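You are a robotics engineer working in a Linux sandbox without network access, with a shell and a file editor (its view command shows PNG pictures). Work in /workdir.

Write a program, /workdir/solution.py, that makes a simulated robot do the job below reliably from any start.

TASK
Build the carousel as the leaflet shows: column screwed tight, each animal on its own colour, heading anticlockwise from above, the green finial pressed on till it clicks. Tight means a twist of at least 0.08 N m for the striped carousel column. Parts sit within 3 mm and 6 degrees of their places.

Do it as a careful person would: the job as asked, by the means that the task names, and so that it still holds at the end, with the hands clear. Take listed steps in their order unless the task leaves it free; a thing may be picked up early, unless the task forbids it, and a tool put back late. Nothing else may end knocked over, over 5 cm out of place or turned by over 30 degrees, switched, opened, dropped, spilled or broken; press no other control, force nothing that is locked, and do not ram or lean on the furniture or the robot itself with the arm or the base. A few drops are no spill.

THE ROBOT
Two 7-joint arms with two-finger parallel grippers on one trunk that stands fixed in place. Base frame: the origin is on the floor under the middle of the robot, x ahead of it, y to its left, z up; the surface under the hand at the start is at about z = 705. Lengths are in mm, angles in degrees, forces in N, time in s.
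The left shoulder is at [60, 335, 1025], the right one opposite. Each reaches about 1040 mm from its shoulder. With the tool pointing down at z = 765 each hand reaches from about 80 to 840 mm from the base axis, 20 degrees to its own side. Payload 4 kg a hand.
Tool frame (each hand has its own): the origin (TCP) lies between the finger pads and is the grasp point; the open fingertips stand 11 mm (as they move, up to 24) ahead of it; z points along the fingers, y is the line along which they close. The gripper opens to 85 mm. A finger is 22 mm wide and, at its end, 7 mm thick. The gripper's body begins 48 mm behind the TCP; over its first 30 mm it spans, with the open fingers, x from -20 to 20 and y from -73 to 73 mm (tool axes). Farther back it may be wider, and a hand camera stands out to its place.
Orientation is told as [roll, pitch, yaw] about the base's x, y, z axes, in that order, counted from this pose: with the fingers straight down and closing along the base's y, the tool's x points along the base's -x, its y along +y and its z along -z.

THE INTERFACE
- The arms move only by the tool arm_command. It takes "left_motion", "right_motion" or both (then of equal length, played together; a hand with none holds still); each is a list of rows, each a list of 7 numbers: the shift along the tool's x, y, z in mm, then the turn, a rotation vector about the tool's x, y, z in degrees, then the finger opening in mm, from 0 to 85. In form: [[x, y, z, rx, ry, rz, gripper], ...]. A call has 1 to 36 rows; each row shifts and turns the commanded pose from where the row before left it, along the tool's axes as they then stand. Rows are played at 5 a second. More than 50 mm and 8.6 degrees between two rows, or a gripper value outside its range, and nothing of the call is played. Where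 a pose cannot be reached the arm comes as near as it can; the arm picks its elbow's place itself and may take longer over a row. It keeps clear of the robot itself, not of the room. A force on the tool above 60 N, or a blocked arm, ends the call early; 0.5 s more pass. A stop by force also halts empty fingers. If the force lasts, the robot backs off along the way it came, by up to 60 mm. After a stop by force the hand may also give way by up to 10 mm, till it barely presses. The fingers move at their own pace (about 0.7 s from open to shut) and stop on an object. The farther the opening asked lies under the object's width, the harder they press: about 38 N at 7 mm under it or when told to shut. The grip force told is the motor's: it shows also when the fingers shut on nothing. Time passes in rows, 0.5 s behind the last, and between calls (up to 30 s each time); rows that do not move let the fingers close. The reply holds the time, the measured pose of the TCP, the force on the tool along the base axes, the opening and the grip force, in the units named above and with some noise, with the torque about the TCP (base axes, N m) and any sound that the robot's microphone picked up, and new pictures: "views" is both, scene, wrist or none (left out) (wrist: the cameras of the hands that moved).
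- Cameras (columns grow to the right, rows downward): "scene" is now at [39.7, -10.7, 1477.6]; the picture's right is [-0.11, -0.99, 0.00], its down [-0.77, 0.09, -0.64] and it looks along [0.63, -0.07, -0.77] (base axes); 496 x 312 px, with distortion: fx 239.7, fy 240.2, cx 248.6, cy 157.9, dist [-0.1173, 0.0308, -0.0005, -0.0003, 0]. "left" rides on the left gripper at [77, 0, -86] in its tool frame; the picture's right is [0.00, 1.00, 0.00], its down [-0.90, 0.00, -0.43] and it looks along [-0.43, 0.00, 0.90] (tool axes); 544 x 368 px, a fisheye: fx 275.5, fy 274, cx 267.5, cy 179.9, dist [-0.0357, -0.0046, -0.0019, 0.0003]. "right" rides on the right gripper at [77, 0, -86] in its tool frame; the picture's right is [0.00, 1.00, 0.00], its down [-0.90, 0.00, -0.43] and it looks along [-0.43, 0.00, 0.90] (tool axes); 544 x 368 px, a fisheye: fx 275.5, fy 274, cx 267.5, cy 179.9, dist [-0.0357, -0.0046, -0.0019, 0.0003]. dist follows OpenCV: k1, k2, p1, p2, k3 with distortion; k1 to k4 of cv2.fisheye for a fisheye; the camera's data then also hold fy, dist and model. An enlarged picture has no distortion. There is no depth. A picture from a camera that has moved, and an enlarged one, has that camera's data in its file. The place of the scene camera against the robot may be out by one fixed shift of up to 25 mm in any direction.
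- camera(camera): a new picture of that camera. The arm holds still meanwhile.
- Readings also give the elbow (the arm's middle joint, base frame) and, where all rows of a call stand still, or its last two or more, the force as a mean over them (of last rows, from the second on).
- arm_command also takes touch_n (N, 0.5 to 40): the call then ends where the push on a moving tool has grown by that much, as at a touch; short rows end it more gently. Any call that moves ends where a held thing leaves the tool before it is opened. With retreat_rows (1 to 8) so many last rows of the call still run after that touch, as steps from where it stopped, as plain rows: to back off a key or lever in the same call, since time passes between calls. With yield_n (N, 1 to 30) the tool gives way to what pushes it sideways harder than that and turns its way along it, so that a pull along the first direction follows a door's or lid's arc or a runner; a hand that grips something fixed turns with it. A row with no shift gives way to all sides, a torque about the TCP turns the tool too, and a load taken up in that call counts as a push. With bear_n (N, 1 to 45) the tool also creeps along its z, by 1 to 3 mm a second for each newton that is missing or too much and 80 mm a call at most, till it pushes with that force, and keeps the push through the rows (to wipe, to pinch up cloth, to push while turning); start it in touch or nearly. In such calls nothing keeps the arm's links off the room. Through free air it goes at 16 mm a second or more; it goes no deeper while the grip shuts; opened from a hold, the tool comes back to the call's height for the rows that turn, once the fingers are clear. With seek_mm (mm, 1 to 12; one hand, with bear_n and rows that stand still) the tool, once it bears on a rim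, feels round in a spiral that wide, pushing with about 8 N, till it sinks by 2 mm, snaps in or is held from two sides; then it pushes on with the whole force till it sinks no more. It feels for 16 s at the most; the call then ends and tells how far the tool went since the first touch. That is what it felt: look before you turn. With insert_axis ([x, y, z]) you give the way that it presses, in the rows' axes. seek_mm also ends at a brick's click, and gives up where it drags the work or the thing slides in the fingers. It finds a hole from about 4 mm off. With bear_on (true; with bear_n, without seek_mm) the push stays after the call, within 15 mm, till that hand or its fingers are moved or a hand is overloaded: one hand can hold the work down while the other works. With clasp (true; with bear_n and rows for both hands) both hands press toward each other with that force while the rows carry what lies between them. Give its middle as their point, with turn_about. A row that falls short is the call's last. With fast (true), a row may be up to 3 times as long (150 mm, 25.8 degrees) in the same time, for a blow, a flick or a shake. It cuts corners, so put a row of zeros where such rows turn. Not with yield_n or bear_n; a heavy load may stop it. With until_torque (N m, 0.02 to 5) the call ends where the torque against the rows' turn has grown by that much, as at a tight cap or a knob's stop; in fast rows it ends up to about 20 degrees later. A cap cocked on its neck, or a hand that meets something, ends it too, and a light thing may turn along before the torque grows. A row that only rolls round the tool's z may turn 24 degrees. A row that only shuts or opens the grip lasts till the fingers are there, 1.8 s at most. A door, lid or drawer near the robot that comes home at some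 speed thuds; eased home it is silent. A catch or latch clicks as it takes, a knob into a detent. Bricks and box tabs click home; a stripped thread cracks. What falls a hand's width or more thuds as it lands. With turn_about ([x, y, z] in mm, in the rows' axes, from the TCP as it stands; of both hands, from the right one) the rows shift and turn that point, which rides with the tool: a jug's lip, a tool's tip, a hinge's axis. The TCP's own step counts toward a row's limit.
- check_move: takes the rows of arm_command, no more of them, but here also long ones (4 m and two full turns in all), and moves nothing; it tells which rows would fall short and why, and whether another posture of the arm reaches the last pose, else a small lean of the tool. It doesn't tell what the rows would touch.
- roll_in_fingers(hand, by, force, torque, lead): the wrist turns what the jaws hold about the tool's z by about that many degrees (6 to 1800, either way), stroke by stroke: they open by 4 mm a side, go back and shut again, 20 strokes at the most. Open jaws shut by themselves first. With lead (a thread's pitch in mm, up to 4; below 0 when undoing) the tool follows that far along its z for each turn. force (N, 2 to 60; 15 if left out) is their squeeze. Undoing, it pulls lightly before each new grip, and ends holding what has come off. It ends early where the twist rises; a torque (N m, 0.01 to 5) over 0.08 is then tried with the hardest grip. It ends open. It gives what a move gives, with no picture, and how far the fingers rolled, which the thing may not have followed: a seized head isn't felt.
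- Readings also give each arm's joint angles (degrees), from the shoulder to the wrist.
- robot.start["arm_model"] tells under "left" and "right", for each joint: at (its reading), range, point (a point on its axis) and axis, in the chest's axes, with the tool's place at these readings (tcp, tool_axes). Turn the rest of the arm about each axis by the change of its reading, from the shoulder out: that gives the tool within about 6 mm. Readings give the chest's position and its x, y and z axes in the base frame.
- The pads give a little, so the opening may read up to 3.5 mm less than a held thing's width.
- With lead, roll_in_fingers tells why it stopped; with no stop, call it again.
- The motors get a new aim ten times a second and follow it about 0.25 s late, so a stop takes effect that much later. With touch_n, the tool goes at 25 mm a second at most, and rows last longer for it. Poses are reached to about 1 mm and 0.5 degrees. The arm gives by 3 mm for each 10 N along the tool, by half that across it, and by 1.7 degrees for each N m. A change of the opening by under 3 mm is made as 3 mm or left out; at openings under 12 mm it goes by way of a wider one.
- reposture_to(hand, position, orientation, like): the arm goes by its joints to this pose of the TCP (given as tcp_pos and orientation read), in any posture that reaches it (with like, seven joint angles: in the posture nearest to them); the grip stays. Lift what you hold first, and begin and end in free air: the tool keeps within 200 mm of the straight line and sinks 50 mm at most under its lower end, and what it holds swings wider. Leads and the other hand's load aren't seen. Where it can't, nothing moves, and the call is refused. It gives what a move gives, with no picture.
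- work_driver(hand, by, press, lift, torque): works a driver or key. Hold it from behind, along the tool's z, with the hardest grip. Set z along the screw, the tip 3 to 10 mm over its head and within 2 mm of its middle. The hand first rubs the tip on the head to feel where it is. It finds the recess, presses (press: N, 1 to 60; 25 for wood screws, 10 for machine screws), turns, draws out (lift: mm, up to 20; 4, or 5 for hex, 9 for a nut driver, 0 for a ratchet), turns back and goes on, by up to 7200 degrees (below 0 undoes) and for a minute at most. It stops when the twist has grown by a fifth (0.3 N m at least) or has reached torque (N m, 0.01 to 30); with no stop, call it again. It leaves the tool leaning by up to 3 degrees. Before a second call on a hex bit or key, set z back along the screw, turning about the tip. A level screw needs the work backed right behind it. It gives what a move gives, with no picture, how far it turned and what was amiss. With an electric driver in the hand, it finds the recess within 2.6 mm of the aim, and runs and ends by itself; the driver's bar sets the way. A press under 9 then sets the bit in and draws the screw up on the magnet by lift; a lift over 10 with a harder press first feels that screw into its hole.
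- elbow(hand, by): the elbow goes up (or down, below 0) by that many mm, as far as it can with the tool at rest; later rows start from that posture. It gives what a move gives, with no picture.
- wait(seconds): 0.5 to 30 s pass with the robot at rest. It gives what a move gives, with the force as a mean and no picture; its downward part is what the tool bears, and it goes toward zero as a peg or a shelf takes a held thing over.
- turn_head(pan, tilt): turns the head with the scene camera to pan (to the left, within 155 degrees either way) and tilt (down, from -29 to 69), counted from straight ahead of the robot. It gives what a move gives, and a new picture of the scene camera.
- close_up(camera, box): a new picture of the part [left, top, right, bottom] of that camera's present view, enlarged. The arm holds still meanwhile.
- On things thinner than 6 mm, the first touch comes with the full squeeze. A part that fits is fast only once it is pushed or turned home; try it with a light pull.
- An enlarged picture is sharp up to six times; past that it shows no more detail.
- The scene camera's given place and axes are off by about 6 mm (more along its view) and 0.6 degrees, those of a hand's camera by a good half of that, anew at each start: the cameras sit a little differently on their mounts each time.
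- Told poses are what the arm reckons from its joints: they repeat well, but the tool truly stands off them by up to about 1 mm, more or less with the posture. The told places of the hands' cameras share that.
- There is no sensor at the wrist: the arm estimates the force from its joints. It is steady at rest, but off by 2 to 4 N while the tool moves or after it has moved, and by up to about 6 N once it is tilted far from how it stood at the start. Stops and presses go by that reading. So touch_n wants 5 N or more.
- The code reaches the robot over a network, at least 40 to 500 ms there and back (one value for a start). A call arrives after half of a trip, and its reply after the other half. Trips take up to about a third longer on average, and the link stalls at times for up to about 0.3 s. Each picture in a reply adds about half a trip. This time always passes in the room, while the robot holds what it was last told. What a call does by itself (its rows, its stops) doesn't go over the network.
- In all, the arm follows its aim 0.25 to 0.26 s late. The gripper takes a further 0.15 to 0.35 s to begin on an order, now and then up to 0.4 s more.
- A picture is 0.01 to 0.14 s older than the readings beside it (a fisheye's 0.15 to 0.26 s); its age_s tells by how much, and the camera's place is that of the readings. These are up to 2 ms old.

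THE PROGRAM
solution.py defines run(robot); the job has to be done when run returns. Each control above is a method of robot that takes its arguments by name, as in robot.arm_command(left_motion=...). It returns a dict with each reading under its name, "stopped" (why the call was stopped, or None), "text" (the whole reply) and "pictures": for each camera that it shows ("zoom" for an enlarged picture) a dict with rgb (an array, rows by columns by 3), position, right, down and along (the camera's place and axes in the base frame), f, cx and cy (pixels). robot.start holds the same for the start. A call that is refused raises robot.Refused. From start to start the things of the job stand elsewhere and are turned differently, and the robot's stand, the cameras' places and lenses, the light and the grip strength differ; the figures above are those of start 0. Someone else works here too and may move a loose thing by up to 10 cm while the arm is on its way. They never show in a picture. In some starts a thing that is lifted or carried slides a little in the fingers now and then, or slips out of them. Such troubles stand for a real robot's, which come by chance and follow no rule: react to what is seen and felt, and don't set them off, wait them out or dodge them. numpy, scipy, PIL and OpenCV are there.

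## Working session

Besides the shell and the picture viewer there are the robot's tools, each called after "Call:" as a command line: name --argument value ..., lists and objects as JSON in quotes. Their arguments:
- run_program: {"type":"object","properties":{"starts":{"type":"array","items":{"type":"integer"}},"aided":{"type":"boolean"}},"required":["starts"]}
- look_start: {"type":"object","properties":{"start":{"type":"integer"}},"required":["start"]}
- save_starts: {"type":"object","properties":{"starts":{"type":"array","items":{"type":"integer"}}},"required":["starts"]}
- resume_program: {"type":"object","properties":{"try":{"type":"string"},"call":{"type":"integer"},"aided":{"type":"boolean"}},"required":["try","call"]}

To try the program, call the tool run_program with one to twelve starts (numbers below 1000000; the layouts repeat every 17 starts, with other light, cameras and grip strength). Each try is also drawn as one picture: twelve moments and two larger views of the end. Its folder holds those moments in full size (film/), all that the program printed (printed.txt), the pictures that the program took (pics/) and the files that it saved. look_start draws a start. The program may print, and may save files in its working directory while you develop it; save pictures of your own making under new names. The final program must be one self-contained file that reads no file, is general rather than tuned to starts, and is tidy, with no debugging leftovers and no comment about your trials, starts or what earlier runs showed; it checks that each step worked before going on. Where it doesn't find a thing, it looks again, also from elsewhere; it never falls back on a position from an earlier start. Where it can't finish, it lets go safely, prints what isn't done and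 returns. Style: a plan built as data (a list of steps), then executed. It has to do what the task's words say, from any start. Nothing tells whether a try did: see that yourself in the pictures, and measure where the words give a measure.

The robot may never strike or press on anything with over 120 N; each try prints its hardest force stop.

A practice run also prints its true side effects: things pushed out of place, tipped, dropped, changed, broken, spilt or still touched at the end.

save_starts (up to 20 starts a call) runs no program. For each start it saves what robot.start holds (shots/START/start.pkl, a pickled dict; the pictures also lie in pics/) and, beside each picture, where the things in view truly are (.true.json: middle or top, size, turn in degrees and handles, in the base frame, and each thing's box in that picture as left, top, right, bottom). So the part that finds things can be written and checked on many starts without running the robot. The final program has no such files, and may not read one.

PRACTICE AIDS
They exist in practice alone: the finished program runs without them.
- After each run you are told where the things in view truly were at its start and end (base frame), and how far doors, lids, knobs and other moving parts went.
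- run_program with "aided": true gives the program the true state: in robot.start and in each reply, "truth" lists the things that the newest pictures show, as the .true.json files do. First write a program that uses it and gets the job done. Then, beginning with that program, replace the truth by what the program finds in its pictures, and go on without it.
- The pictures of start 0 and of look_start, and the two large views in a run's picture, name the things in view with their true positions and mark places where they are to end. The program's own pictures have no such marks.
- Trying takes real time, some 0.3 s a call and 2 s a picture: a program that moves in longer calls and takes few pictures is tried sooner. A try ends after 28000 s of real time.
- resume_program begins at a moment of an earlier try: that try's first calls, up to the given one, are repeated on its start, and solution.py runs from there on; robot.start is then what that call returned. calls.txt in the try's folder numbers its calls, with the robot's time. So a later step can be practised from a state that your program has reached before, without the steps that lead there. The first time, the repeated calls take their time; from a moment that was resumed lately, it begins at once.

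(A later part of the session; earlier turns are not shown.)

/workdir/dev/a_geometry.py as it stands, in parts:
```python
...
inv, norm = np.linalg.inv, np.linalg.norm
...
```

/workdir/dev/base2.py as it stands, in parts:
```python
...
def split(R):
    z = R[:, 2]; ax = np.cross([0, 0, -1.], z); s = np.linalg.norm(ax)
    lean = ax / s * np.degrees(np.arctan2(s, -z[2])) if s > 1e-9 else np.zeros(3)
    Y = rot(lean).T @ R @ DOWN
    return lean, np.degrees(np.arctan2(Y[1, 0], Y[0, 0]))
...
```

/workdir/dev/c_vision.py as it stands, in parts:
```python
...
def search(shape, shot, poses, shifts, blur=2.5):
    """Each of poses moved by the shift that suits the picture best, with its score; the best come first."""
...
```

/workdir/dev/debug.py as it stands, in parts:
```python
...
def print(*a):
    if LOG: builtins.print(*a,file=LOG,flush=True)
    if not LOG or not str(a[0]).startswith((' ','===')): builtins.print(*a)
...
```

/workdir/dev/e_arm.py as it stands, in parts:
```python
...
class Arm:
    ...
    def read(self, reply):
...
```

```bash
cd /workdir/dev; cat c_vision.py d_hand.py d_parts.py
```

```text
# -------------------------------------------------------------------------------------------- vision

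Fit = namedtuple('Fit', 'pose share count')  # share: the part of the edges in view that was found


def remap(image, pixels):
    return cv2.remap(image, pixels.astype(np.float32), None, cv2.INTER_LINEAR, borderMode=cv2.BORDER_REPLICATE)


def grid(reach, step, first=X, second=Y):
    steps = np.arange(-(reach // step), reach // step + 1) * step
    return np.array([a * first + b * second for a, b in product(steps, steps)])


class View:
    """What a camera at a pose can see.  An enlarged picture may be aimed off the camera's axis."""

    def __init__(self, picture, camera, aim=np.eye(3)):
        self.picture, self.camera, self.aim = picture, camera, aim
        self.focal = np.array([picture['f'], picture.get('fy', picture['f'])])
        self.middle = np.array([picture['cx'], picture['cy']])
        self.size = np.array(picture['rgb'].shape[1::-1])
        self.blockers = []  # (shape or hand, pose)

    def project(self, points, camera=None):
        local = apply(inv((self.camera if camera is None else camera) @ frame(axes=self.aim)), points)
        off = np.hypot(local[..., 0], local[..., 1]) + 1e-9
        if self.picture.get('model') == 'fisheye':
            angle = np.minimum(np.arctan2(off, local[..., 2]), 1.5)
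            spread = angle * np.polyval([*self.picture['dist'][::-1], 1], angle ** 2)
        else:
            spread = off / np.maximum(local[..., 2], 1e-3)
        return self.middle + self.focal * local[..., :2] * (spread / off)[..., None]

    def scale(self, points):
        """Pixels per mm."""
        return self.focal[0] / norm(points - self.camera[:3, 3], axis=-1)

    def sees(self, points):
        pixels = self.project(points) - self.size / 2
        seen = (abs(pixels) < self.size / 2 - 5).all(1)
        if self.picture.get('model') == 'fisheye':
            seen &= norm(pixels, axis=1) < 0.48 * self.size[0]
        for body, pose in self.blockers:
            seen[seen] = ~body.hides(apply(inv(pose), points[seen]), apply(inv(pose), self.camera[:3, 3]))
        return seen

    def facing(self, shape, pose, most):
        """The indices of the edge samples that are on the outline or on a face turned to the camera."""
        sight = unit(apply(inv(pose), self.camera[:3, 3]) - shape.edges[:, 0])
        first, second, along = (np.einsum('ij,ij->i', sight, shape.edges[:, k]) for k in (3, 4, 1))
        index = np.flatnonzero(np.where(shape.drawn, first > 0.15, first * second < 0) & (abs(along) < 0.97))
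        return index[::1 + len(index) // most]

    def edges(self, shape, pose, most=700):
        """The indices of the edge samples in plain view, their pixels and their inward normals."""
        index = self.facing(shape, pose, most)
        front, behind = shape.crossed(shape.edges[index, 0], apply(inv(pose), self.camera[:3, 3]))
        index = index[~front & (shape.drawn[index] | ~behind)]
        index = index[self.sees(apply(pose, shape.edges[index, 0]))]
        points, tangents, inward = (shape.edges[index, k] for k in range(3))
        pixels, ahead, inside = (self.project(apply(pose, points + 0.1 * step)) for step in (0, tangents, inward))
        normals = unit(ahead - pixels) @ [[0, 1], [-1, 0]]
        return index, pixels, normals * np.sign(np.einsum('ij,ij->i', normals, inside - pixels))[:, None]


class Shot(View):
    """A picture that was taken."""

    def __init__(self, picture, camera, aim=np.eye(3)):
        super().__init__(picture, camera, aim)
        self.rgb = cv2.GaussianBlur(picture['rgb'].astype(np.float32), (0, 0), 0.7)
        self.logs = np.log(cv2.GaussianBlur(self.rgb, (0, 0), 0.8) + 6)
        self.maps = {}

    def channel(self, name):
        """For a paint: 1 where the picture has it, falling to 0 at each paint that is clearly another."""
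        if name not in self.maps:
            colour = self.logs[..., ::2] - self.logs[..., 1:2]
            if name == 'light':
                values = self.logs.max(2)
            elif name == 'stripe':  # too thin to show their full red
                values = 2 * np.log((self.rgb[..., 0] + 6) / (self.rgb[..., 1] + 6))
            elif name == 'tray':  # the trays are a little pinker than the table
                values = np.clip(4 * colour.sum(2), -2.5, 0.5)
            else:
                own = np.array(PAINTS[name])
                values = np.clip(np.min([(colour - other) @ (own - other) / norm(own - other) ** 2
                                         for other in PAINTS.values() if norm(own - other) > 0.35], 0), 0, 1.2)
            self.maps[name] = values.astype(np.float32)
        return self.maps[name]

    def sample(self, channels, pixels):
        """Values at pixels (one row for each edge sample), each row in its own channel."""
        values = np.zeros(pixels.shape[:2], np.float32)
        for index in np.unique(channels):
            rows = channels == index
            values[rows] = remap(self.channel(CHANNELS[index]), pixels[rows])
        return values

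    def seek(self, channels, pixels, normals, reach):
        """How far along its normal the picture's edge lies from each sample (pixels); nan where there is none."""
        steps = np.arange(-np.ceil(reach.max()) - 5, np.ceil(reach.max()) + 5.1, 0.5)
        lines = pixels[:, None] + steps[:, None] * normals[:, None]
        values, light = self.sample(channels, lines), remap(self.channel('light'), lines)
        alike = np.minimum(values[:, 10:], values[:, :-10]) * (channels < len(PAINTS))[:, None]
        shade = np.minimum(alike * abs(light[:, 10:] - light[:, :-10]), 0.3)  # all that shows on a ground of its paint
        rise = np.pad(np.maximum(values[:, 10:] - values[:, :-10], shade), ((0, 0), (5, 5)))
        rise *= abs(steps) <= reach[:, None]
        best = np.clip(np.argmax(rise * (1 - 0.3 * abs(steps) / reach[:, None]), 1), 7, len(steps) - 8)
        rows = np.arange(len(best))
        colours = remap(self.rgb, lines[rows[:, None], best[:, None] + np.arange(-7, 8)])
        change = colours[:, -3:].mean(1) - colours[:, :3].mean(1)
        slope = np.maximum(np.einsum('ijk,ik->ij', np.diff(colours, axis=1), change), 0) ** 2 + 1e-9
        found = steps[best] + slope @ (np.arange(14) - 6.5) * 0.5 / slope.sum(1)
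        return np.where(rise[rows, best] > 0.2, found, np.nan)

    def spots(self, paint, low, high, size, count):
        """The places on a level oblong where a blotch of this paint, of about this size, shows best."""
        points = np.stack(np.meshgrid(*(np.arange(low[k], high[k], 3.0) for k in (0, 1)), low[2]), -1)[:, :, 0]
        painted = np.clip(2 * remap(self.channel(paint), self.project(points)) - 0.6, 0, 1)
        inner, outer = (cv2.GaussianBlur(painted, (0, 0), k * size / 3, borderType=cv2.BORDER_CONSTANT) for k in (0.35, 0.8))
        response = inner - outer
        peaks = (response == cv2.dilate(response, np.ones((int(size / 6) * 2 + 1,) * 2))) & (response > 0.02)
        found = points[peaks][np.argsort(-response[peaks])]
        sight = found - self.camera[:3, 3]
        return found[self.sees(found + sight * (TABLE_Z + 8 - low[2]) / sight[:, 2:])][:count]


def search(shape, shot, poses, shifts, blur=2.5):
    """Each of poses moved by the shift that suits the picture best, with its score; the best come first."""
    ranked = []
    for pose in poses:
        index, _, normals = shot.edges(shape, pose, most=160)
        if len(index) < 12:
            continue
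        points = apply(pose, shape.edges[index, 0])
        pixels, side = shot.project(points[:, None] + shifts), (blur * shot.scale(points)[:, None] * normals)[:, None]
        inner, outer = (shot.sample(shape.channels[index], pixels + way * side) for way in (1, -1))
        scores = np.clip(inner - outer, -0.7, 0.7).sum(0) / (len(index) + 10)
        ranked.append((scores.max(), shifted(pose, shifts[scores.argmax()])))
    return sorted(ranked, key=lambda entry: -entry[0])


def fit(shape, shots, guess, spread, reach=3.0, about=None, mount=None):
    """Refines a pose by the edges in the shots.

    spread: how far the guess may be out, along and about the axes of the frame about (the base's axes
    at the shape's centre if none is given).  Given a mount, the camera's place on the hand is refined
    too: mount is changed in place, and the shots' cameras with it.
    """
    about = frame(apply(guess, shape.centre)) if about is None else about
    spread = np.array([*spread, *([] if mount is None else [1, 1, 1.5, 0.1, 0.1, 0.1]), 0.15], float)
    change, cameras = np.zeros(len(spread)), [shot.camera for shot in shots]

    def state(change):
        shift = np.eye(4) if mount is None else frame(change[6:9], rot(change[9:12]))
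        return about @ frame(change[:3], rot(change[3:6])) @ inv(about) @ guess, shift

    for width in [reach, *np.geomspace(reach, 0.8, 5)]:
        pose, shift = state(change)
        trials = [state(change + 0.01 * step) for step in np.eye(len(change))]
        rows, total = [np.zeros((0, len(change) + 3))], 0
        for shot, camera in zip(shots, cameras):
            shot.camera = camera @ shift
            index, pixels, normals = shot.edges(shape, pose)
            total += len(index)
            if len(index):
                points = shape.edges[index, 0]
                scale = shot.scale(apply(pose, points))
                miss = shot.seek(shape.channels[index], pixels, normals, np.maximum(width * scale, 2.5)) / scale
                moved = np.array([shot.project(apply(p, points), camera @ s) for p, s in trials])
                slope = np.einsum('kij,ij->ik', moved - pixels, normals) / 0.01 / scale[:, None]
                slope[:, -1] = 1  # the last unknown is how much thinner the picture draws all things
                trust = np.full(len(index), min(1, 60 / len(index)))  # neighbouring samples err together
                rows.append(np.column_stack([slope, miss - change[-1], np.maximum(0.5, 1 / scale), trust]))
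        rows = np.vstack(rows)
        rows = rows[np.isfinite(rows[:, -3])]
        slope, (miss, slack, trust), step = rows[:, :-3], rows[:, -3:].T, np.zeros(len(change))
        for _ in range(4):
            weight = trust * 4 / slack ** 2 / (1 + ((miss - slope @ step) / np.maximum(0.4 * width, slack)) ** 2) ** 2
            step = np.linalg.solve(slope.T * weight @ slope + np.diag(spread ** -2.0),
                                   slope.T * weight @ miss - change / spread ** 2)
        change += step
    pose, shift = state(change)
    for shot, camera in zip(shots, cameras):
        shot.camera = camera @ shift
    if mount is not None:
        mount[:] = mount @ shift
    count = int((abs(miss - slope @ step) < slack).sum())
    return Fit(pose, count / max(total, 1), count)


# ---------------------------------------------------------------------------------------------- hand

def fingertip(opening):
    """How far the fingertips stand ahead of the TCP: they swing forward as they close."""
    return 11 + 0.95 * (np.sqrt(57.1 ** 2 - (opening / 2 - 4.9) ** 2) - 43)


def bar(start, end, *half):
    """A box from one point to another: its pose and its half sizes."""
    start, end = np.array(start, float), np.array(end, float)
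    along = unit(end - start)
    across = X if along[0] == 0 else np.cross(Y, along)
    return frame((start + end) / 2, np.stack([across, np.cross(along, across), along], 1)), [*half, norm(end - start) / 2]


@lru_cache(None)
class Hand:
    """The gripper with its camera and wrist at one opening, as boxes in the tool's frame."""

    def __init__(self, opening):
        half, tip = opening / 2, fingertip(opening)
        links = [((half + 3.5, tip), (half + 3.5, tip - 38), 11, 3.5),
                 ((half + 10.5, tip - 6), (half + 10.5, tip - 42), 7.5, 4),
                 ((half + 1, tip - 47), (half + 29, tip - 48), 14, 7),
                 ((half + 23, tip - 47), (59 + opening / 9, -74 - opening / 6), 14, 7),
                 ((half + 7.7, tip - 47), (12.7, -80), 19, 6.5)]
        boxes = [bar((0, side * a[0], a[1]), (0, side * b[0], b[1]), *size) for a, b, *size in links for side in (1, -1)]
        boxes += [bar((0, 0, -49), (0, 0, -70), 14, 30), bar((0, 0, -70), (0, 0, -100), 14, 46),
                  bar((0, 0, -98), (0, 0, -350), 40, 40), bar((-43, 0, -82), (-43, 0, -122), 13, 15),
                  bar((75, 0, -82), (86, 0, -107), 14, 14), bar((36, 0, -118), (70, 0, -102), 7, 7),
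                  bar((60, 0, -130), (60, 0, -172), 22, 52)]
        self.frames = np.array([inv(pose) for pose, _ in boxes])
        self.sizes = np.array([size for _, size in boxes])[:, None]
        self.corners = np.vstack([apply(pose, np.array(list(product((-1, 1), repeat=3))) * size) for pose, size in boxes])

    def local(self, points):
        return points @ self.frames[:, :3, :3].transpose(0, 2, 1) + self.frames[:, None, :3, 3]

    def distance(self, points):
        over = abs(self.local(points)) - self.sizes
        return (norm(np.maximum(over, 0), axis=2) + np.minimum(over.max(2), 0)).min(0)

    def hides(self, points, eye, margin=1.2):
        """Which points the fingers and the palm hide from an eye."""
        start = self.local(eye[None])[:12]
        way = self.local(points)[:12] - start + 1e-9
        ends = np.stack([(side * (self.sizes[:12] + margin) - start) / way for side in (1, -1)])
        return (np.maximum(ends.min(0).max(2), 0) < np.minimum(ends.max(0).min(2), 1)).any(0)


# --------------------------------------------------------------------------------------------- parts

TABLE_Z = 705
RIM, TRAY_FLOOR, RACK = Rim(), board(260, 300, 6), board(200, 30, 20)

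# The pads close along closing on a line of the part: centre, and half its length along line either way.
Pinch = namedtuple('Pinch', 'centre closing line half width')
# pose: the tool in the part's frame with the fingertips at the pinch's centre; bites: how much farther
# they may go, deepest first, each with the length of line that then lies on the pads.
Grasp = namedtuple('Grasp', 'pose width bites')


def round_pinches(low, high, width):
    return [Pinch((low + high) / 2 * Z, radial(angle), Z, (high - low) / 2, width) for angle in range(0, 180, 15)]


def animal_pinches(tail, nose, head):
    """From nose to tail, which leaves the bore free, and by the cheeks."""
    tail, nose, head = (np.insert(np.array(point, float), 1, 0) for point in (tail, nose, head))
    return [Pinch((tail + nose) / 2, unit(nose - tail), Y, 10, norm(nose - tail)), Pinch(head, Y, Z, 6, 20)]


def grasps_of(pinch, most):
    leans = [lean for lean in (0, 5, 10, 15, 20, 25, 30, 37, 45, 53, 60, 75, 90) if lean <= most]
    for lean, side in product(leans, (1, -1)):
        for way in {lean, -lean}:
            ahead = rot(way * pinch.closing) @ unit(pinch.closing[2] * pinch.closing - Z)
            axes = np.stack([np.cross(side * pinch.closing, ahead), side * pinch.closing, ahead], 1)
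            cornered = lean > (40 if pinch.half > 5 else 12)  # then the pads' lower corners have to stay off the ground
            raised = cornered * 4.5 * np.sign(axes[2, 0]) * X
            line = np.outer(np.arange(0.25 - pinch.half, pinch.half, 0.5), pinch.line @ axes) - raised
            bites = [(bite, ((abs(line[:, 0]) < 11) & (line[:, 2] < bite)).sum() / 2) for bite in range(13, -9, -1)]
            yield Grasp(frame(pinch.centre + axes @ raised - fingertip(pinch.width) * ahead, axes), pinch.width,
                        [(bite, length) for bite, length in bites if length >= 5])


class Part:
    """A kind of part.

    seat: its place in the frame of the carousel (under the foot's middle, x toward the red patch);
    entry: how far above its seat it comes free; proud: how far above it rests till it is driven home;
    home: a stop lower than this over its resting place shows that it went on; overrun: how far under it the hand aims;
    period: the turn after which it looks the same (0 if round); turns: the ways round it may sit;
    twin: a turn after which it looks nearly the same; lying: turns that lay it on its side;
    aslant: how far off its axis it has to be seen from;
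    blotches: paint, height and size of what shows of it from afar, if that is not all of it.
    """

    def __init__(self, shape, pinches, seat, entry, proud=0, home=20, overrun=8, period=0, turns=range(0, 360, 15),
                 twin=0, lying=(), aslant=0, blotches=None):
        self.shape, self.seat, self.entry, self.proud, self.overrun = shape, seat, entry, proud, overrun
        self.home = min(home, 0.45 * (entry - proud))
        self.period, self.turns, self.twin, self.aslant = period, turns, twin, aslant
        self.coarse = 2 if shape.radius > 60 else 1  # a big part is sought in bigger steps
        self.blotches = blotches or [(shape.paint, min(shape.centre[2], 14), 2 * shape.radius)]
        self.grasps = [grasp for pinch in pinches for grasp in grasps_of(pinch, 90 if lying else 60)
                       if angle_between(apply(grasp.pose, [77, 0, -86]) - shape.centre, Z) >= aslant]
        self.yaws = wrap(np.arange(0, period or 1, 6 if self.coarse > 1 else 15), period or 1)
        self.rests = [self.rest(yaw * Z) for yaw in self.yaws]
        self.rests += [self.rest(yaw * Z, turn) for turn in lying for yaw in range(0, 360, 8 if aslant else 15)]

    def rest(self, yaw, turn=(0, 0, 0)):
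        """The part's pose with its centre over the origin, as it rests on the plane z = 0."""
        pose = frame(axes=rot(yaw) @ rot(turn))
        return shifted(pose, [*-apply(pose, self.shape.centre)[:2], -apply(pose, self.shape.skin)[:, 2].min()])


POLES = [f'{paint} pole' for paint in PATCHES]
ANIMALS = {'dog': [(-27.9, 30.8), (29.7, 30.8), (17, 30)], 'duck': [(-27.6, 28), (29.9, 29), (14, 31)],
           'fish': [(-27.9, 19.2), (27.8, 19.2), (16, 20)], 'rabbit': [(-27.8, 9), (27.9, 26.5), (19, 25)]}
PARTS = {
    'foot': Part(foot(), round_pinches(42, 60, 14), upright(0 * Z), 0),
    'ring': Part(ring(), round_pinches(1, 11, 40), upright(20 * Z), 52),
    'platform': Part(platform(), round_pinches(15, 28, 32), upright(32 * Z), 40, period=360),
    'column': Part(column(), round_pinches(47, 62, 26), upright(61 * Z), 11, proud=3.5, lying=[90 * Y], aslant=22,
                   blotches=[('white', 63, 26), ('red', 25, 30)]),
    **{name: Part(pole(), round_pinches(60, 96, 8), upright(53 * radial(90 * k) + 35 * Z), 11, lying=[90 * Y], aslant=22,
                  blotches=[('amber', 50, 30), ('amber', 4, 40)])
       for k, name in enumerate(POLES)},
    **{name: Part(animal(PROFILES[name], PATCHES[k]), animal_pinches(*ANIMALS[name]),
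                  upright(53 * radial(90 * k) + 46 * Z, 90 * k + 90), 89, period=360, turns=[0], twin=180,
                  lying=[90 * X, -90 * X])
       for k, name in enumerate(ANIMALS)},
    'canopy': Part(canopy(), round_pinches(27, 38, 26), upright(123.5 * Z), 46.5, home=6, period=90,
                   turns=range(0, 360, 90), twin=45),
    'finial': Part(finial(), round_pinches(11, 23, 23), upright(161.5 * Z), 8.5, proud=2, overrun=-0.5, lying=[81 * Y]),
}
```

```bash
cd /workdir/dev; cat > st.py <<'E'
import re,glob,sys,collections,numpy as np
rows=[]
for f in sorted(sum([glob.glob(f'../runs/{p}*/log.txt') for p in sys.argv[1:]],[])):
    for l in open(f):
        m=re.match(r' FIT (.+?) (spotted|measured|hover|held|seated|) \[(.*?)\] \((.*?)\) y(\S+) t\((.*?)\) (\S+) (\d+)\s+T d\((.*?)\) y(\S+) t',l)
        if m:
            name,kind,n,pos,y,t,sh,c,d,ty=m.groups()
            d=np.array(list(map(float,d.split(','))))
            ok=np.linalg.norm(d[:2])<(9 if kind in('spotted','') else 4) and abs(d[2])<5
            if name in('dog','duck','fish','rabbit'): ok&=abs((float(y)-float(ty)+180)%360-180)<10
            rows.append((name.split()[-1],kind,ok,float(sh),int(c),f.split('/')[2],n))
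by=collections.defaultdict(list)
for r in rows: by[r[:2]].append(r)
for k,v in sorted(by.items()):
    g=sorted(r[3] for r in v if r[2]); b=sorted([(r[3],r[4]) for r in v if not r[2] and r[4]>=30],reverse=True)
    print(k,len(g),'low',g[:4],'med',g[len(g)//2] if g else None,'| bad',b[:4])
E
python3 st.py 019 020 022 023
```

```text
('canopy', 'held') 26 low [0.78, 0.78, 0.8, 0.82] med 0.84 | bad []
('canopy', 'hover') 13 low [0.89, 0.9, 0.91, 0.91] med 0.92 | bad []
('canopy', 'measured') 13 low [0.9, 0.91, 0.91, 0.92] med 0.95 | bad []
('canopy', 'seated') 114 low [0.58, 0.58, 0.65, 0.67] med 0.84 | bad []
('canopy', 'spotted') 13 low [0.79, 0.89, 0.91, 0.91] med 0.92 | bad [(0.95, 277), (0.94, 273)]
('column', 'held') 32 low [0.39, 0.41, 0.69, 0.69] med 0.74 | bad []
('column', 'hover') 14 low [0.66, 0.78, 0.82, 0.82] med 0.84 | bad []
('column', 'measured') 14 low [0.7, 0.74, 0.8, 0.81] med 0.83 | bad []
('column', 'seated') 29 low [0.27, 0.6, 0.63, 0.64] med 0.73 | bad []
('column', 'spotted') 15 low [0.73, 0.74, 0.77, 0.77] med 0.8 | bad [(0.22, 67), (0.21, 69), (0.17, 54), (0.15, 50)]
('dog', 'held') 26 low [0.54, 0.58, 0.58, 0.6] med 0.83 | bad []
('dog', 'hover') 13 low [0.7, 0.77, 0.82, 0.82] med 0.87 | bad []
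('dog', 'measured') 13 low [0.86, 0.95, 0.96, 0.97] med 0.98 | bad []
('dog', 'seated') 26 low [0.66, 0.68, 0.69, 0.7] med 0.82 | bad [(0.71, 108)]
('dog', 'spotted') 15 low [0.75, 0.77, 0.81, 0.82] med 0.92 | bad []
('duck', 'held') 28 low [0.56, 0.7, 0.7, 0.72] med 0.82 | bad []
('duck', 'hover') 15 low [0.71, 0.89, 0.94, 0.95] med 0.96 | bad []
('duck', 'measured') 18 low [0.94, 0.94, 0.94, 0.95] med 0.96 | bad []
('duck', 'seated') 29 low [0.55, 0.59, 0.65, 0.69] med 0.76 | bad [(0.79, 83)]
('duck', 'spotted') 17 low [0.68, 0.75, 0.92, 0.93] med 0.96 | bad []
('finial', 'held') 90 low [0.64, 0.69, 0.72, 0.72] med 0.88 | bad []
('finial', 'hover') 13 low [0.79, 0.9, 0.9, 0.9] med 0.94 | bad []
('finial', 'measured') 13 low [0.95, 0.95, 0.96, 0.97] med 0.99 | bad []
('finial', 'seated') 26 low [0.91, 0.92, 0.93, 0.94] med 0.97 | bad []
('finial', 'spotted') 15 low [0.89, 0.92, 0.92, 0.93] med 0.96 | bad []
('fish', 'held') 25 low [0.52, 0.62, 0.68, 0.79] med 0.92 | bad []
('fish', 'hover') 13 low [0.67, 0.68, 0.68, 0.7] med 0.94 | bad []
('fish', 'measured') 14 low [0.64, 0.81, 0.81, 0.96] med 0.98 | bad [(0.25, 36)]
('fish', 'seated') 28 low [0.49, 0.69, 0.7, 0.72] med 0.82 | bad [(0.73, 131), (0.67, 69), (0.28, 30)]
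('fish', 'spotted') 20 low [0.57, 0.57, 0.57, 0.57] med 0.76 | bad [(0.38, 43)]
('foot', 'seated') 43 low [0.82, 0.85, 0.85, 0.86] med 1.0 | bad []
('foot', 'spotted') 15 low [0.75, 0.77, 0.78, 0.85] med 0.87 | bad []
('platform', 'held') 28 low [0.86, 0.86, 0.89, 0.9] med 0.91 | bad []
('platform', 'hover') 15 low [0.91, 0.92, 0.93, 0.93] med 0.94 | bad []
('platform', 'measured') 16 low [0.89, 0.89, 0.9, 0.9] med 0.92 | bad []
('platform', 'seated') 672 low [0.64, 0.64, 0.7, 0.71] med 0.94 | bad [(0.12, 57)]
('platform', 'spotted') 14 low [0.9, 0.9, 0.91, 0.93] med 0.96 | bad [(0.97, 457), (0.92, 441), (0.12, 54), (0.1, 49)]
('pole', 'held') 105 low [0.61, 0.64, 0.69, 0.7] med 0.99 | bad [(0.94, 167)]
('pole', 'hover') 53 low [0.86, 0.87, 0.87, 0.88] med 0.93 | bad []
('pole', 'measured') 53 low [0.83, 0.84, 0.85, 0.85] med 0.91 | bad []
('pole', 'seated') 211 low [0.51, 0.56, 0.59, 0.62] med 0.91 | bad []
('pole', 'spotted') 7 low [1.0, 1.0, 1.0, 1.0] med 1.0 | bad []
('rabbit', 'held') 32 low [0.79, 0.79, 0.82, 0.82] med 0.9 | bad []
('rabbit', 'hover') 21 low [0.75, 0.76, 0.9, 0.9] med 0.95 | bad []
('rabbit', 'measured') 24 low [0.86, 0.92, 0.93, 0.94] med 0.95 | bad []
('rabbit', 'seated') 28 low [0.56, 0.58, 0.65, 0.65] med 0.75 | bad []
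('rabbit', 'spotted') 16 low [0.81, 0.84, 0.88, 0.89] med 0.94 | bad [(0.34, 41), (0.34, 40), (0.33, 41), (0.3, 50)]
('ring', 'held') 28 low [0.79, 0.82, 0.85, 0.86] med 0.9 | bad []
('ring', 'hover') 14 low [0.79, 0.81, 0.93, 0.95] med 0.96 | bad []
('ring', 'measured') 16 low [0.8, 0.88, 0.91, 0.92] med 0.98 | bad []
('ring', 'seated') 15 low [0.78, 0.84, 0.84, 0.87] med 0.89 | bad []
('ring', 'spotted') 16 low [0.86, 0.88, 0.91, 0.93] med 0.94 | bad []
('tray', '') 30 low [0.41, 0.52, 0.54, 0.6] med 0.66 | bad [(0.77, 143), (0.77, 143), (0.72, 133), (0.72, 133)]
```

```bash
cd /workdir/dev; grep -h "FIT tray" ../runs/02[0-3]*/log.txt | awk '{print}' | cut -c1-110 | awk -F'T d\\(' '{split($2,a,","); if (a[1]*a[1]+a[2]*a[2]>60) print}' | head; grep -H "FIT \(fish\|duck\|dog\) seated" ../runs/019*/log.txt ../runs/02*/log.txt | grep " 0.73 131\| 0.67 69\| 0.79 83\| 0.71 108" | cut -c1-170; ls ../runs/023_start7/f0*fish* ../runs/023_start7/f1*fish*; cat debug.py | head -80
```

```text
 FIT tray  [1] (686.4,250.3,704.7) y2.2 t(-0.0,0.0) 0.78 145  T d(7.4,4.3,-0.3) y-88 t0
../runs/019_start14/log.txt: FIT duck seated [138] (521.8,-71.7,750.5) y161.3 t(-2.5,-1.4) 0.79 83  T d(1.2,-0.5,-1.1) y177 t0
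../runs/020_start1/log.txt: FIT fish seated [141] (673.1,-11.9,756.1) y-14.3 t(-0.6,-1.7) 0.67 69  T d(-1.5,0.3,5.0) y165 t0
../runs/020_start4/log.txt: FIT fish seated [163] (635.9,-163.6,752.4) y99.4 t(-1.5,0.8) 0.73 131  T d(-0.8,-1.2,1.3) y-81 t0
../runs/023_start13/log.txt: FIT dog seated [102] (640.1,8.0,742.9) y-43.8 t(0.3,-0.1) 0.71 108  T d(1.7,-0.7,-8.1) y-44 t0
../runs/023_start7/f015_fish.jpg
../runs/023_start7/f019_fish.jpg
../runs/023_start7/f032_fish.jpg
../runs/023_start7/f036_fish.jpg
../runs/023_start7/f039_fish.jpg
../runs/023_start7/f041_fish.jpg
../runs/023_start7/f043_fish.jpg
../runs/023_start7/f046_fish.jpg
../runs/023_start7/f145_fish.jpg
../runs/023_start7/f146_fish.jpg
../runs/023_start7/f147_fish.jpg
../runs/023_start7/f149_fish.jpg
../runs/023_start7/f150_fish.jpg
../runs/023_start7/f151_fish.jpg
../runs/023_start7/f154_fish.jpg
../runs/023_start7/f155_fish.jpg
../runs/023_start7/f157_fish.jpg
../runs/023_start7/f180_fish.jpg
../runs/023_start7/f182_fish.jpg
import pickle, time, os
np.set_printoptions(precision=2, suppress=True, linewidth=220)
def vec(v,d=1): return '('+','.join(f'{x:.{d}f}' for x in v)+')'
def show(T): return 'None' if T is None else f'{vec(T[:3,3])} y{heading(T):.1f} t{vec(swing(Z,T[:3,2])[:2])}'
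def overlay(shot,items,s=1,gain=1.3):
    im=cv2.resize(np.clip(shot.picture['rgb'][:,:,::-1]*float(gain),0,255).astype(np.uint8),None,fx=s,fy=s,interpolation=cv2.INTER_CUBIC)
    for shape,pose in items:
        if pose is None: continue
        index,pixels,normals=shot.edges(shape,pose)
        if not len(index): continue
        scale=shot.scale(apply(pose,shape.edges[index,0]))
        miss=shot.seek(shape.channels[index],pixels,normals,np.maximum(.8*scale,2.5))/scale
        for u,m in zip(pixels,miss):
            c=(0,255,0) if abs(m)<.25 else (255,255,0) if abs(m)<.5 else (255,0,255)
            cv2.circle(im,tuple(int(v) for v in ((u+.5)*s-.5)*16),14,c,-1,cv2.LINE_AA,4)
    return im
import builtins
LOG=open('log.txt','w') if __name__!='plan_test' and not os.getcwd().endswith('dev') else None
def print(*a):
    if LOG: builtins.print(*a,file=LOG,flush=True)
    if not LOG or not str(a[0]).startswith((' ','===')): builtins.print(*a)
class Debug:
    n=0; verbose=True; keep=True; truth=[]; clock=0; calls=0; stop_at=None; first=0
    def say(s,*a): print(*a)
    def end(s): pass
    def begin(s,builder,robot):
        s.builder=builder
        for name in ('arm_command','camera','close_up'):
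            def wrapped(f=getattr(robot,name),**k):
                r=f(**k); s.calls+=1; s.clock=r.get('clock',s.clock)
                if r.get('truth'): s.truth=r['truth']
                return r
            try: setattr(robot,name,wrapped)
            except Exception as e: print('nowrap',e)
    def step(s,index,title):
        b=s.builder; w=b.world; index+=s.first
        print(f'=== STEP {index} {title} call {s.calls} t {s.clock:.0f} cpu {time.process_time():.0f}')
        pickle.dump(dict(loose=w.loose,built=w.built,hub=w.hub,trays=w.trays,arms=[dict(correction=a.correction,gap=a.gap,pose=a.pose,joints=a.joints,told_mount=a.told_mount,lens=a.lens) for a in b.arms]),open(f'state{index:02d}.pkl','wb'))
        return index==s.stop_at
    def call(s,arm,reply,n,options):
        keys=('left_','right_','clock','chest','head pan','left joints allow','right joints allow','truth')
        notes=[l[:130] for l in reply['text'].split('\n') if l and not l.startswith(keys)]
        if s.verbose or notes: print(f"   #{s.calls} t{reply['clock']:.0f}",arm.side[0],n,vec(arm.pose[:3,3]),f'y{tool_yaw(arm.pose):.0f} l{angle_between(arm.pose[:3,2],-Z):.0f}','F'+vec(arm.force,0),f'M{arm.torque[2]} o{arm.opening} q{arm.joints[5]:.0f},{arm.joints[6]:.0f}',*[f'{k}={v}' for k,v in options.items()],*notes)
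    def shot(s,arm,shot):
        s.n+=1; shot.number=s.n; s.last=shot
        if s.keep: pickle.dump(dict(picture=shot.picture,tool=arm.pose.copy(),side=arm.side,opening=round(arm.opening),camera=shot.camera.copy(),aim=shot.aim,mount=arm.mount.copy(),truth=s.truth,holds=arm.holds,held=arm.held,world={k:getattr(s.builder.world,k) for k in ('loose','built','hub','trays')}),open(f's{s.n:03d}.pkl','wb'))
    def vs(s,name,pose):
        if pose is None or not s.truth: return ''
        kind=name.split()[-1]; shape=RIM if name=='tray' else PARTS[name].shape
        c=apply(pose,shape.centre); t=[t for t in s.truth if t['name'].split()[-1]==kind]
        if not t: return 'TRUTH none'
        t=min(t,key=lambda t:norm(np.array(t['centre'])-c))
        return f"T d{vec(c-t['centre'])} y{t['yaw']:.0f} t{t['tilt']}"
    def fit(s,name,shots,r,tag='',other=None):
        print(' FIT',name,tag,[x.number for x in shots],show(r.pose),round(r.share,2),int(r.count),f'| free {show(other.pose)} {other.share:.2f} {other.count}' if other else '',s.vs(name,r.pose))
        shape=RIM if name=='tray' else PARTS[name].shape
        if other and other.count>1.15*r.count: r=other
        f=f'f{shots[-1].number:03d}_{name.replace(" ","")}.jpg'
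        if not os.path.exists(f): cv2.imwrite(f,overlay(shots[-1],[(shape,r.pose)],2 if name=='tray' else 1))
    def spots(s,name,wide,ranked): print(' SPOTS',name,wide.number,*[f'({p[0,3]:.0f},{p[1,3]:.0f}) {v:.2f}' for v,p in sorted(ranked,key=lambda g:-g[0])[:4]])
    def calibrated(s,arm,name,shots,pose,correction,fits):
        print(' CAL',arm.side,correction[:3,3],rotvec(correction[:3,:3]),show(pose),[(round(f.share,2),f.count) for f in fits],s.vs(name,pose))
        for x in shots: cv2.imwrite(f'f{x.number:03d}_cal.jpg',overlay(x,[(PARTS[name].shape,pose)]))
    def held(s,arm,shot,r):
        s.fit(arm.holds,[shot],r,'held')
        if r.pose is not None:
            p=arm.pose@arm.held; print('  in hand change',vec(r.pose[:3,3]-p[:3,3]),vec(rotvec(r.pose[:3,:3]@p[:3,:3].T)))
    def lowered(s,arm,place,height): print(' LOWERED',arm.holds,f'height {height:.1f}',(arm.pose@arm.held-place)[:2,3])
    def chose(s,name,m):
        w=s.builder.world; a,b=w.loose[name]@m.grasp,m.target.pose@m.grasp
        print(' MOVE',name,m.arm.side,f'cost {m.cost:.0f} width {m.width:.0f}+{m.gap-m.width:.0f}',*[f'y{tool_yaw(t):.0f} l{angle_between(t[:3,2],-Z):.0f}' for t in (a,b)],'STAGE' if m.target.hub is None else f'turn {wrap(heading(m.target.hub)-heading(w.hub)):.0f}',f'cpu {time.process_time():.0f}')
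DEBUG=Debug()
```

```bash
cd /workdir/dev; python3 - <<'E'
import cv2,numpy as np
fs=['../runs/023_start7/f015_fish.jpg','../runs/023_start7/f150_fish.jpg','../runs/023_start7/f155_fish.jpg','../runs/023_start13/f102_dog.jpg','../runs/023_start12/f118_fish.jpg','../runs/023_start7/f146_fish.jpg']
ims=[cv2.resize(cv2.imread(f),(400,400)) for f in fs]
cv2.imwrite('../tmp/m.jpg',np.vstack([np.hstack(ims[:3]),np.hstack(ims[3:])]))
E
```

```text
(no output)
```

View /workdir/tmp/m.jpg

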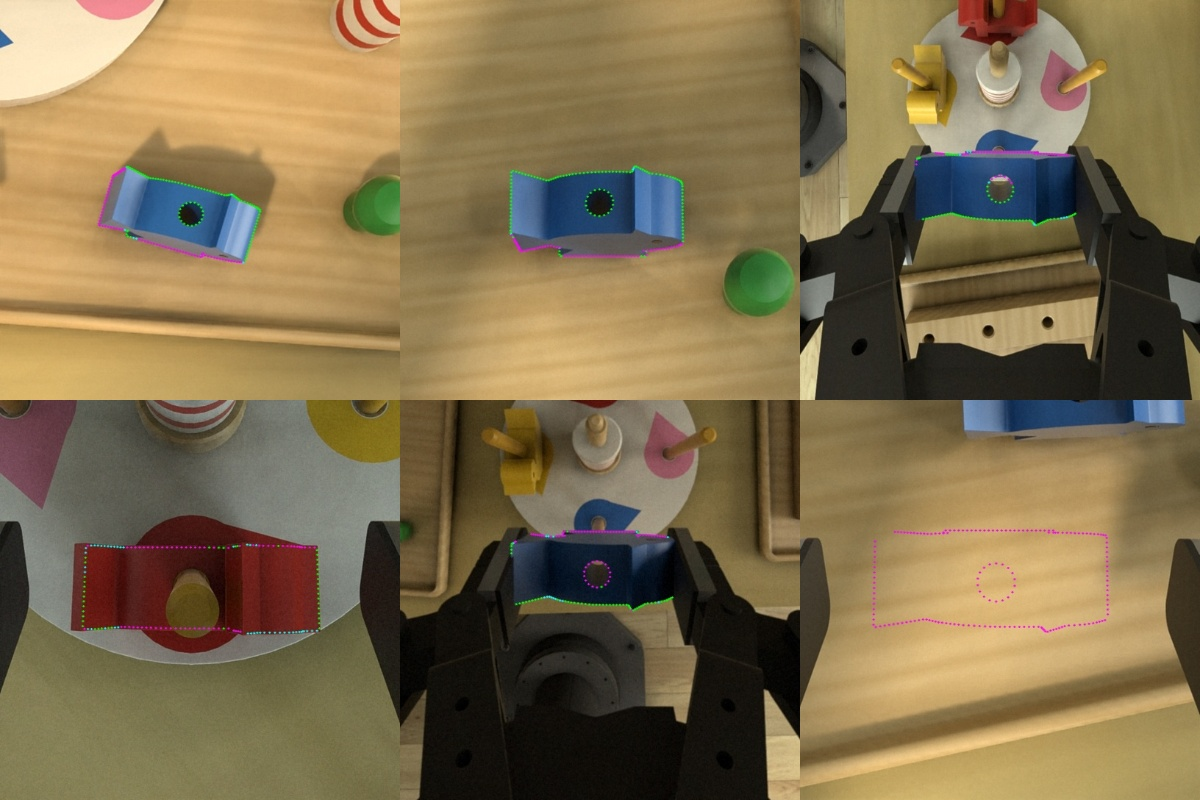

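```bash
cd /workdir/dev; python3 - <<'E'
import re,glob,numpy as np
D=[(0,0),(1.2,0),(-1.2,0),(0,1.2),(0,-1.2),(0,0)]+[(2.3*np.cos(np.radians(a)),2.3*np.sin(np.radians(a))) for a in range(30,360,60)]
for f in sorted(glob.glob('../runs/02[0-3]*/log.txt')):
    L=open(f).read().split('\n')
    idx=[i for i,l in enumerate(L) if l.startswith(' LOWERED finial')]
    if not idx: continue
    hs=[float(L[i].split()[3]) for i in idx]
    l=L[idx[-1]-1]; m=re.search(r' (\w) \d+ \(.*?\) y(\S+) l(\d+)',l)
    yaw=float(m.group(2)); d=np.array(D[(len(idx)-1)%12]); c,s=np.cos(np.radians(yaw)),np.sin(np.radians(yaw))
    print(f.split('/')[2],m.groups(),hs,'dither in hand axes',np.round([c*d[0]+s*d[1],-s*d[0]+c*d[1]],1))
E
grep -A62 "STEP 24" ../runs/023_start10/log.txt | tail -48 | cut -c1-170; sed -n '/^def column/,/^def pole/p;/^def canopy/,$p' b_shapes.py
```

```text
020_start1 ('r', '-150', '1') [4.2, 5.7, 1.0] dither in hand axes [ 1.  -0.6]
020_start3 ('l', '149', '0') [-0.1] dither in hand axes [ 0. -0.]
020_start4 ('r', '-154', '3') [5.1, 6.0, 3.6, 4.4, 3.1, 4.1, 5.3, 4.7, 3.4, 0.9] dither in hand axes [2.3 0.2]
022_start2 ('r', '-149', '0') [5.5, 6.9, 4.9, 4.9, 6.4, 0.6] dither in hand axes [-0.  0.]
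022_start5 ('r', '-150', '0') [0.6] dither in hand axes [-0.  0.]
022_start6 ('l', '157', '0') [4.8, 5.3, 3.4, -1.1] dither in hand axes [ 0.5 -1.1]
023_start10 ('r', '-156', '0') [5.2, 5.9, 4.7, 4.5, 5.9, 5.0, 5.8, 4.7, -0.5] dither in hand axes [ 1.4 -1.9]
023_start12 ('r', '-151', '1') [4.2, 4.7, 0.6] dither in hand axes [ 1.  -0.6]
023_start13 ('l', '155', '1') [0.0] dither in hand axes [ 0. -0.]
023_start7 ('r', '-151', '5') [0.7] dither in hand axes [-0.  0.]
 FIT finial held [177] (656.5,-123.9,897.2) y-36.1 t(-0.1,-0.2) 0.86 113  T d(-0.5,-0.8,-0.2) y-125 t0
  in hand change (-0.1,-0.0,0.4) (-0.2,-0.1,-0.0)
   #488 t922 r 5 (655.6,-123.6,901.9) y-157 l0 F(0,-1,2) M0.14 o22.4 q75,10 touch_n=7 stopped in row 4 (right hand): the force on the tool changed by as much as was asked
 LOWERED finial height 5.2 [-0.04  0.39]
   #489 t923 r 1 (655.7,-124.0,924.7) y-157 l0 F(-1,-1,-1) M0.01 o22.4 q79,9
   #490 t926 r 9 (642.8,-131.1,1021.8) y-156 l0 F(1,1,0) M0.13 o22.4 q92,9
 FIT canopy seated [178] (655.9,-123.6,828.4) y-66.3 t(-0.0,-0.0) 0.8 306  T d(-0.1,-1.6,0.4) y-21 t0
 FIT finial held [179] (643.0,-130.3,993.1) y-36.2 t(0.4,-0.1) 0.89 117  T d(-1.1,-0.4,-0.3) y-125 t0
  in hand change (-0.1,0.3,-0.6) (0.1,0.0,0.0)
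   #493 t930 r 9 (656.2,-124.2,925.6) y-156 l0 F(1,-2,2) M0.18 o22.4 q78,10
 FIT finial held [180] (656.5,-123.6,897.2) y-36.2 t(0.0,-0.3) 0.83 109  T d(-0.6,-0.6,-0.2) y-125 t0
  in hand change (0.0,-0.1,0.3) (-0.0,-0.0,-0.0)
   #495 t933 r 5 (657.0,-124.3,902.8) y-157 l0 F(-2,-0,3) M0.17 o22.4 q76,9 touch_n=7 stopped in row 5 (right hand): the force on the tool changed by as much as was asked
 LOWERED finial height 5.9 [-0.03 -0.22]
   #496 t934 r 1 (657.5,-124.4,924.3) y-157 l0 F(-0,1,0) M-0.01 o22.4 q79,9
   #497 t937 r 9 (641.9,-130.8,1022.0) y-156 l0 F(1,-2,-0) M0.08 o22.4 q92,9
 FIT canopy seated [181] (655.9,-123.5,828.4) y-66.3 t(-0.0,-0.0) 0.8 308  T d(-0.1,-1.5,0.4) y-21 t0
 FIT finial held [182] (642.0,-130.2,993.3) y-36.1 t(0.2,0.1) 0.94 122  T d(-1.0,-0.3,-0.1) y-125 t0
  in hand change (-0.0,-0.0,-0.2) (0.2,0.1,0.0)
   #500 t941 r 9 (654.9,-124.0,926.0) y-157 l0 F(-0,-2,1) M0.11 o22.4 q78,9
 FIT finial held [183] (655.1,-123.5,897.5) y-36.5 t(0.2,-0.1) 0.85 111  T d(-0.9,-0.5,0.1) y-125 t0
  in hand change (0.0,-0.1,0.2) (-0.1,-0.0,-0.0)
   #502 t944 r 5 (654.9,-123.6,901.4) y-156 l1 F(1,-1,3) M0.1 o22.4 q74,9 touch_n=7 stopped in row 5 (right hand): the force on the tool changed by as much as was asked; 
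   #503 t945 r 1 (655.3,-123.5,901.7) y-157 l1 F(-1,-2,8) M0.12 o22.4 q75,9 touch_n=14
 LOWERED finial height 4.7 [0.88 0.38]
   #504 t946 r 1 (654.7,-124.4,920.6) y-157 l0 F(1,-1,-0) M0.21 o22.4 q78,8
   #505 t949 r 9 (643.1,-129.6,1022.1) y-157 l0 F(0,-0,-0) M0.17 o22.4 q93,8
 FIT canopy seated [184] (656.0,-123.5,828.4) y-66.3 t(-0.0,-0.0) 0.82 314  T d(0.0,-1.4,0.4) y-21 t0
 FIT finial held [185] (643.1,-129.0,993.4) y-36.5 t(0.1,0.3) 0.88 115  T d(-0.8,-0.0,-1.0) y-125 t1
  in hand change (-0.0,0.2,-0.3) (0.1,0.0,0.0)
   #508 t953 r 9 (656.0,-122.3,925.5) y-156 l1 F(-0,-1,1) M0.19 o22.4 q78,8
 FIT finial held [186] (656.4,-122.1,897.0) y-36.1 t(-0.2,-0.3) 0.85 110  T d(-0.7,-0.0,-0.4) y-125 t0
  in hand change (0.1,-0.3,0.2) (-0.1,-0.0,-0.0)
   #510 t956 r 5 (655.9,-122.8,901.4) y-156 l0 F(-0,-2,3) M0.18 o22.4 q76,8 touch_n=7 stopped in row 5 (right hand): the force on the tool changed by as much as was asked
   #511 t957 r 1 (656.0,-122.7,901.5) y-156 l0 F(-2,-2,8) M0.18 o22.4 q76,8 touch_n=14
 LOWERED finial height 4.5 [ 0.13 -0.17]
   #512 t958 r 1 (656.2,-123.4,921.1) y-156 l0 F(1,0,0) M0.23 o22.4 q79,8
   #513 t961 r 9 (641.5,-129.5,1021.4) y-156 l1 F(0,-1,1) M0.22 o22.4 q91,8
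 FIT canopy seated [187] (655.9,-123.5,828.4) y-66.3 t(-0.0,-0.0) 0.81 312  T d(-0.1,-1.5,0.4) y-21 t0
 FIT finial held [188] (641.9,-128.9,992.6) y-36.2 t(0.4,-0.3) 0.89 117  T d(-1.2,0.0,-0.8) y-125 t0
  in hand change (-0.1,0.1,-0.2) (0.1,0.1,0.0)
   #516 t966 r 9 (655.9,-125.5,925.4) y-157 l0 F(0,0,-0) M0.08 o22.4 q79,8
 FIT finial held [189] (656.0,-125.2,897.3) y-36.5 t(-0.2,0.1) 0.83 109  T d(-1.0,-0.2,-0.1) y-125 t1
  in hand change (-0.0,-0.1,0.7) (-0.1,-0.1,-0.0)
   #518 t968 r 5 (656.3,-124.5,902.5) y-157 l0 F(0,0,2) M0.28 o22.4 q76,8 touch_n=7 stopped in row 4 (right hand): the force on the tool changed by as much as was asked; 
 LOWERED finial height 5.9 [0.49 0.44]
   #519 t970 r 1 (656.5,-125.0,924.7) y-157 l0 F(0,0,1) M0.17 o22.4 q79,8
   #520 t972 r 9 (642.3,-129.9,1022.0) y-157 l0 F(-1,-1,-0) M0.02 o22.4 q92,7
def column():
    shape = Shape([(0, 0), (13, 0), (13, 62), (12, 63), (4.5, 63), (4.5, 101), (3, 101), (3, 109), (0, 109)], 'red')
    shape.outline('white', (59, 63), spacing=0.6).outline('wood', (64, 100), spacing=1.5)
    shape.draw('white', arc(63 * Z, 4.5, 360, 0, 0.8))
    out = radial(np.arange(0, 360, 8))
    for low in 5.8 + 15 * np.arange(4):
        shape.outline(heights=(low + 1.5, low + 4.5), spacing=0.7)
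        for height, way in ((low, 1), (low + 6, -1)):
            shape.add('stripe', 13 * out + height * Z, way * np.cross(Z, out), out)
    return shape


def canopy():
def canopy():
    shape = Shape([(0, 0), (74, 0), (74, 8), (42, 8), (13, 26), (13, 38), (0, 38)], 'red')
    shape = Shape([(0, 0), (74, 0), (74, 8), (42, 8), (13, 26), (13, 38), (0, 38)], 'red')
    angles = np.arange(0, 360, 1.5)
    angles = np.arange(0, 360, 1.5)
    rim, along = stroke((72.4 + 2.2 * abs(np.sin(np.radians(8 * angles))))[:, None] * radial(angles), 3)
    rim, along = stroke((72.4 + 2.2 * abs(np.sin(np.radians(8 * angles))))[:, None] * radial(angles), 3)
    for face, height in ((-Z, 0), (Z, 8)):
    for face, height in ((-Z, 0), (Z, 8)):
        shape.add('red', rim + height * Z, along, face, np.cross(along, Z))
        shape.add('red', rim + height * Z, along, face, np.cross(along, Z))
    for angle in range(0, 360, 45):
    for angle in range(0, 360, 45):
        white = [13.3 * radial(angle + 33.75) + 26 * Z, *arc(8.6 * Z, 42, angle + 33.75, angle + 11.25),
        white = [13.3 * radial(angle + 33.75) + 26 * Z, *arc(8.6 * Z, 42, angle + 33.75, angle + 11.25),
                 13.3 * radial(angle + 11.25) + 26 * Z]
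                 13.3 * radial(angle + 11.25) + 26 * Z]
        shape.draw('red', white, unit(18 * radial(angle + 22.5) + 29 * Z))
        shape.draw('red', white, unit(18 * radial(angle + 22.5) + 29 * Z))
    for angle in range(0, 360, 90):
    for angle in range(0, 360, 90):
        shape.draw('light', arc(53 * radial(angle) + 8 * Z, 4.9, 360, 0, 0.8))
        shape.draw('light', arc(53 * radial(angle) + 8 * Z, 4.9, 360, 0, 0.8))
    return shape
    return shape




def pole():
def pole():
    return Shape([(0, 0), (2.6, 0), (4, 1.5), (4, 98.5), (2.6, 100), (0, 100)], 'amber').outline(spacing=0.8)


def finial():
    return Shape([(0, 0), (8.8, 0), (8.8, 9.3), (11.6, 16), (11.5, 18.7), (8, 25), (1, 27.2), (0, 27.2)],
                 'green').outline(spacing=0.6)


PATCHES = ['red', 'yellow', 'blue', 'pink']  # anticlockwise round the platform

# The animals' side views as x, z pairs, the nose toward +x and the bore along x = 0.
PROFILES = {
    'dog': [(-19.9, 0), (-10.2, 0), (-10.2, 9.2), (-2.2, 8.9), (2.8, 9.2), (9, 10.1), (9, 0), (17.8, 0), (17.8, 21.8),
            (21.1, 23), (22.8, 24.2), (29.7, 24.9), (29.7, 30.8), (25.9, 31.9), (24.5, 34.9), (22, 36.9), (18.6, 37.8),
            (14.9, 37.9), (11, 42), (10.3, 36.6), (8.5, 32.4), (8.5, 25.7), (1.1, 26.6), (-4.7, 26.8), (-12.2, 25.7),
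            (-18.9, 23), (-25.1, 32.3), (-27.9, 30.8), (-22.1, 16.1), (-19.9, 14.3)],
    'duck': [(-14.7, 0), (13.2, 0), (16.4, 6.3), (19, 9.3), (19.9, 12.7), (19, 16.2), (19.8, 23.5), (22.8, 27),
             (29.9, 28.8), (29.9, 30.5), (21.9, 33.2), (20.3, 36.2), (17.8, 38.2), (14, 39), (10.3, 37.8), (7.8, 34.9),
             (7, 30.8), (8, 26.6), (9.6, 23), (4, 24.1), (-1.8, 24.5), (-9.3, 23.9), (-16.1, 22), (-27.6, 27.8),
             (-23.3, 14.5), (-23.7, 12.7), (-22.9, 9.3), (-19.7, 5.9), (-17.2, 4.5)],
    'fish': [(-14.8, 0), (16.9, 0), (13.7, 7.8), (18.5, 9.2), (23.5, 11.7), (26.8, 15.2), (27.8, 19.2), (26.8, 22.6),
             (23.5, 26.2), (20.2, 28.2), (16.2, 29.4), (11, 35.8), (10.3, 30.5), (4.8, 30.8), (-1.9, 30.5),
             (-8.2, 28.9), (-13.2, 26.4), (-17.2, 22.7), (-27.9, 31.8), (-27.9, 6.9), (-17.2, 15.3), (-13.3, 11.8),
             (-9.2, 9.6)],
    'rabbit': [(-16.9, 0), (20.7, 0), (18.8, 5.8), (17, 6.4), (17.8, 11.4), (18.2, 15.6), (21.5, 16.1), (24.8, 17.6),
               (27.3, 20.6), (28.2, 24.1), (27.3, 27.7), (24.8, 30.6), (21.5, 31.9), (17.8, 32.1), (17.7, 38.1),
               (16.3, 42.3), (14, 44.7), (11.9, 43.1), (10.7, 38.9), (10.5, 33.9), (11.3, 28.9), (9.4, 24.1),
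               (3.2, 25.9), (-3.5, 26.6), (-10.2, 25.8), (-16, 23.1), (-20.2, 19.4), (-21.8, 15.8), (-24.8, 15.4),
               (-27, 13.5), (-28, 10.6), (-27, 7.7), (-24.8, 6), (-22.2, 5.8), (-19.3, 7.1), (-16.9, 4.9)],
}
```

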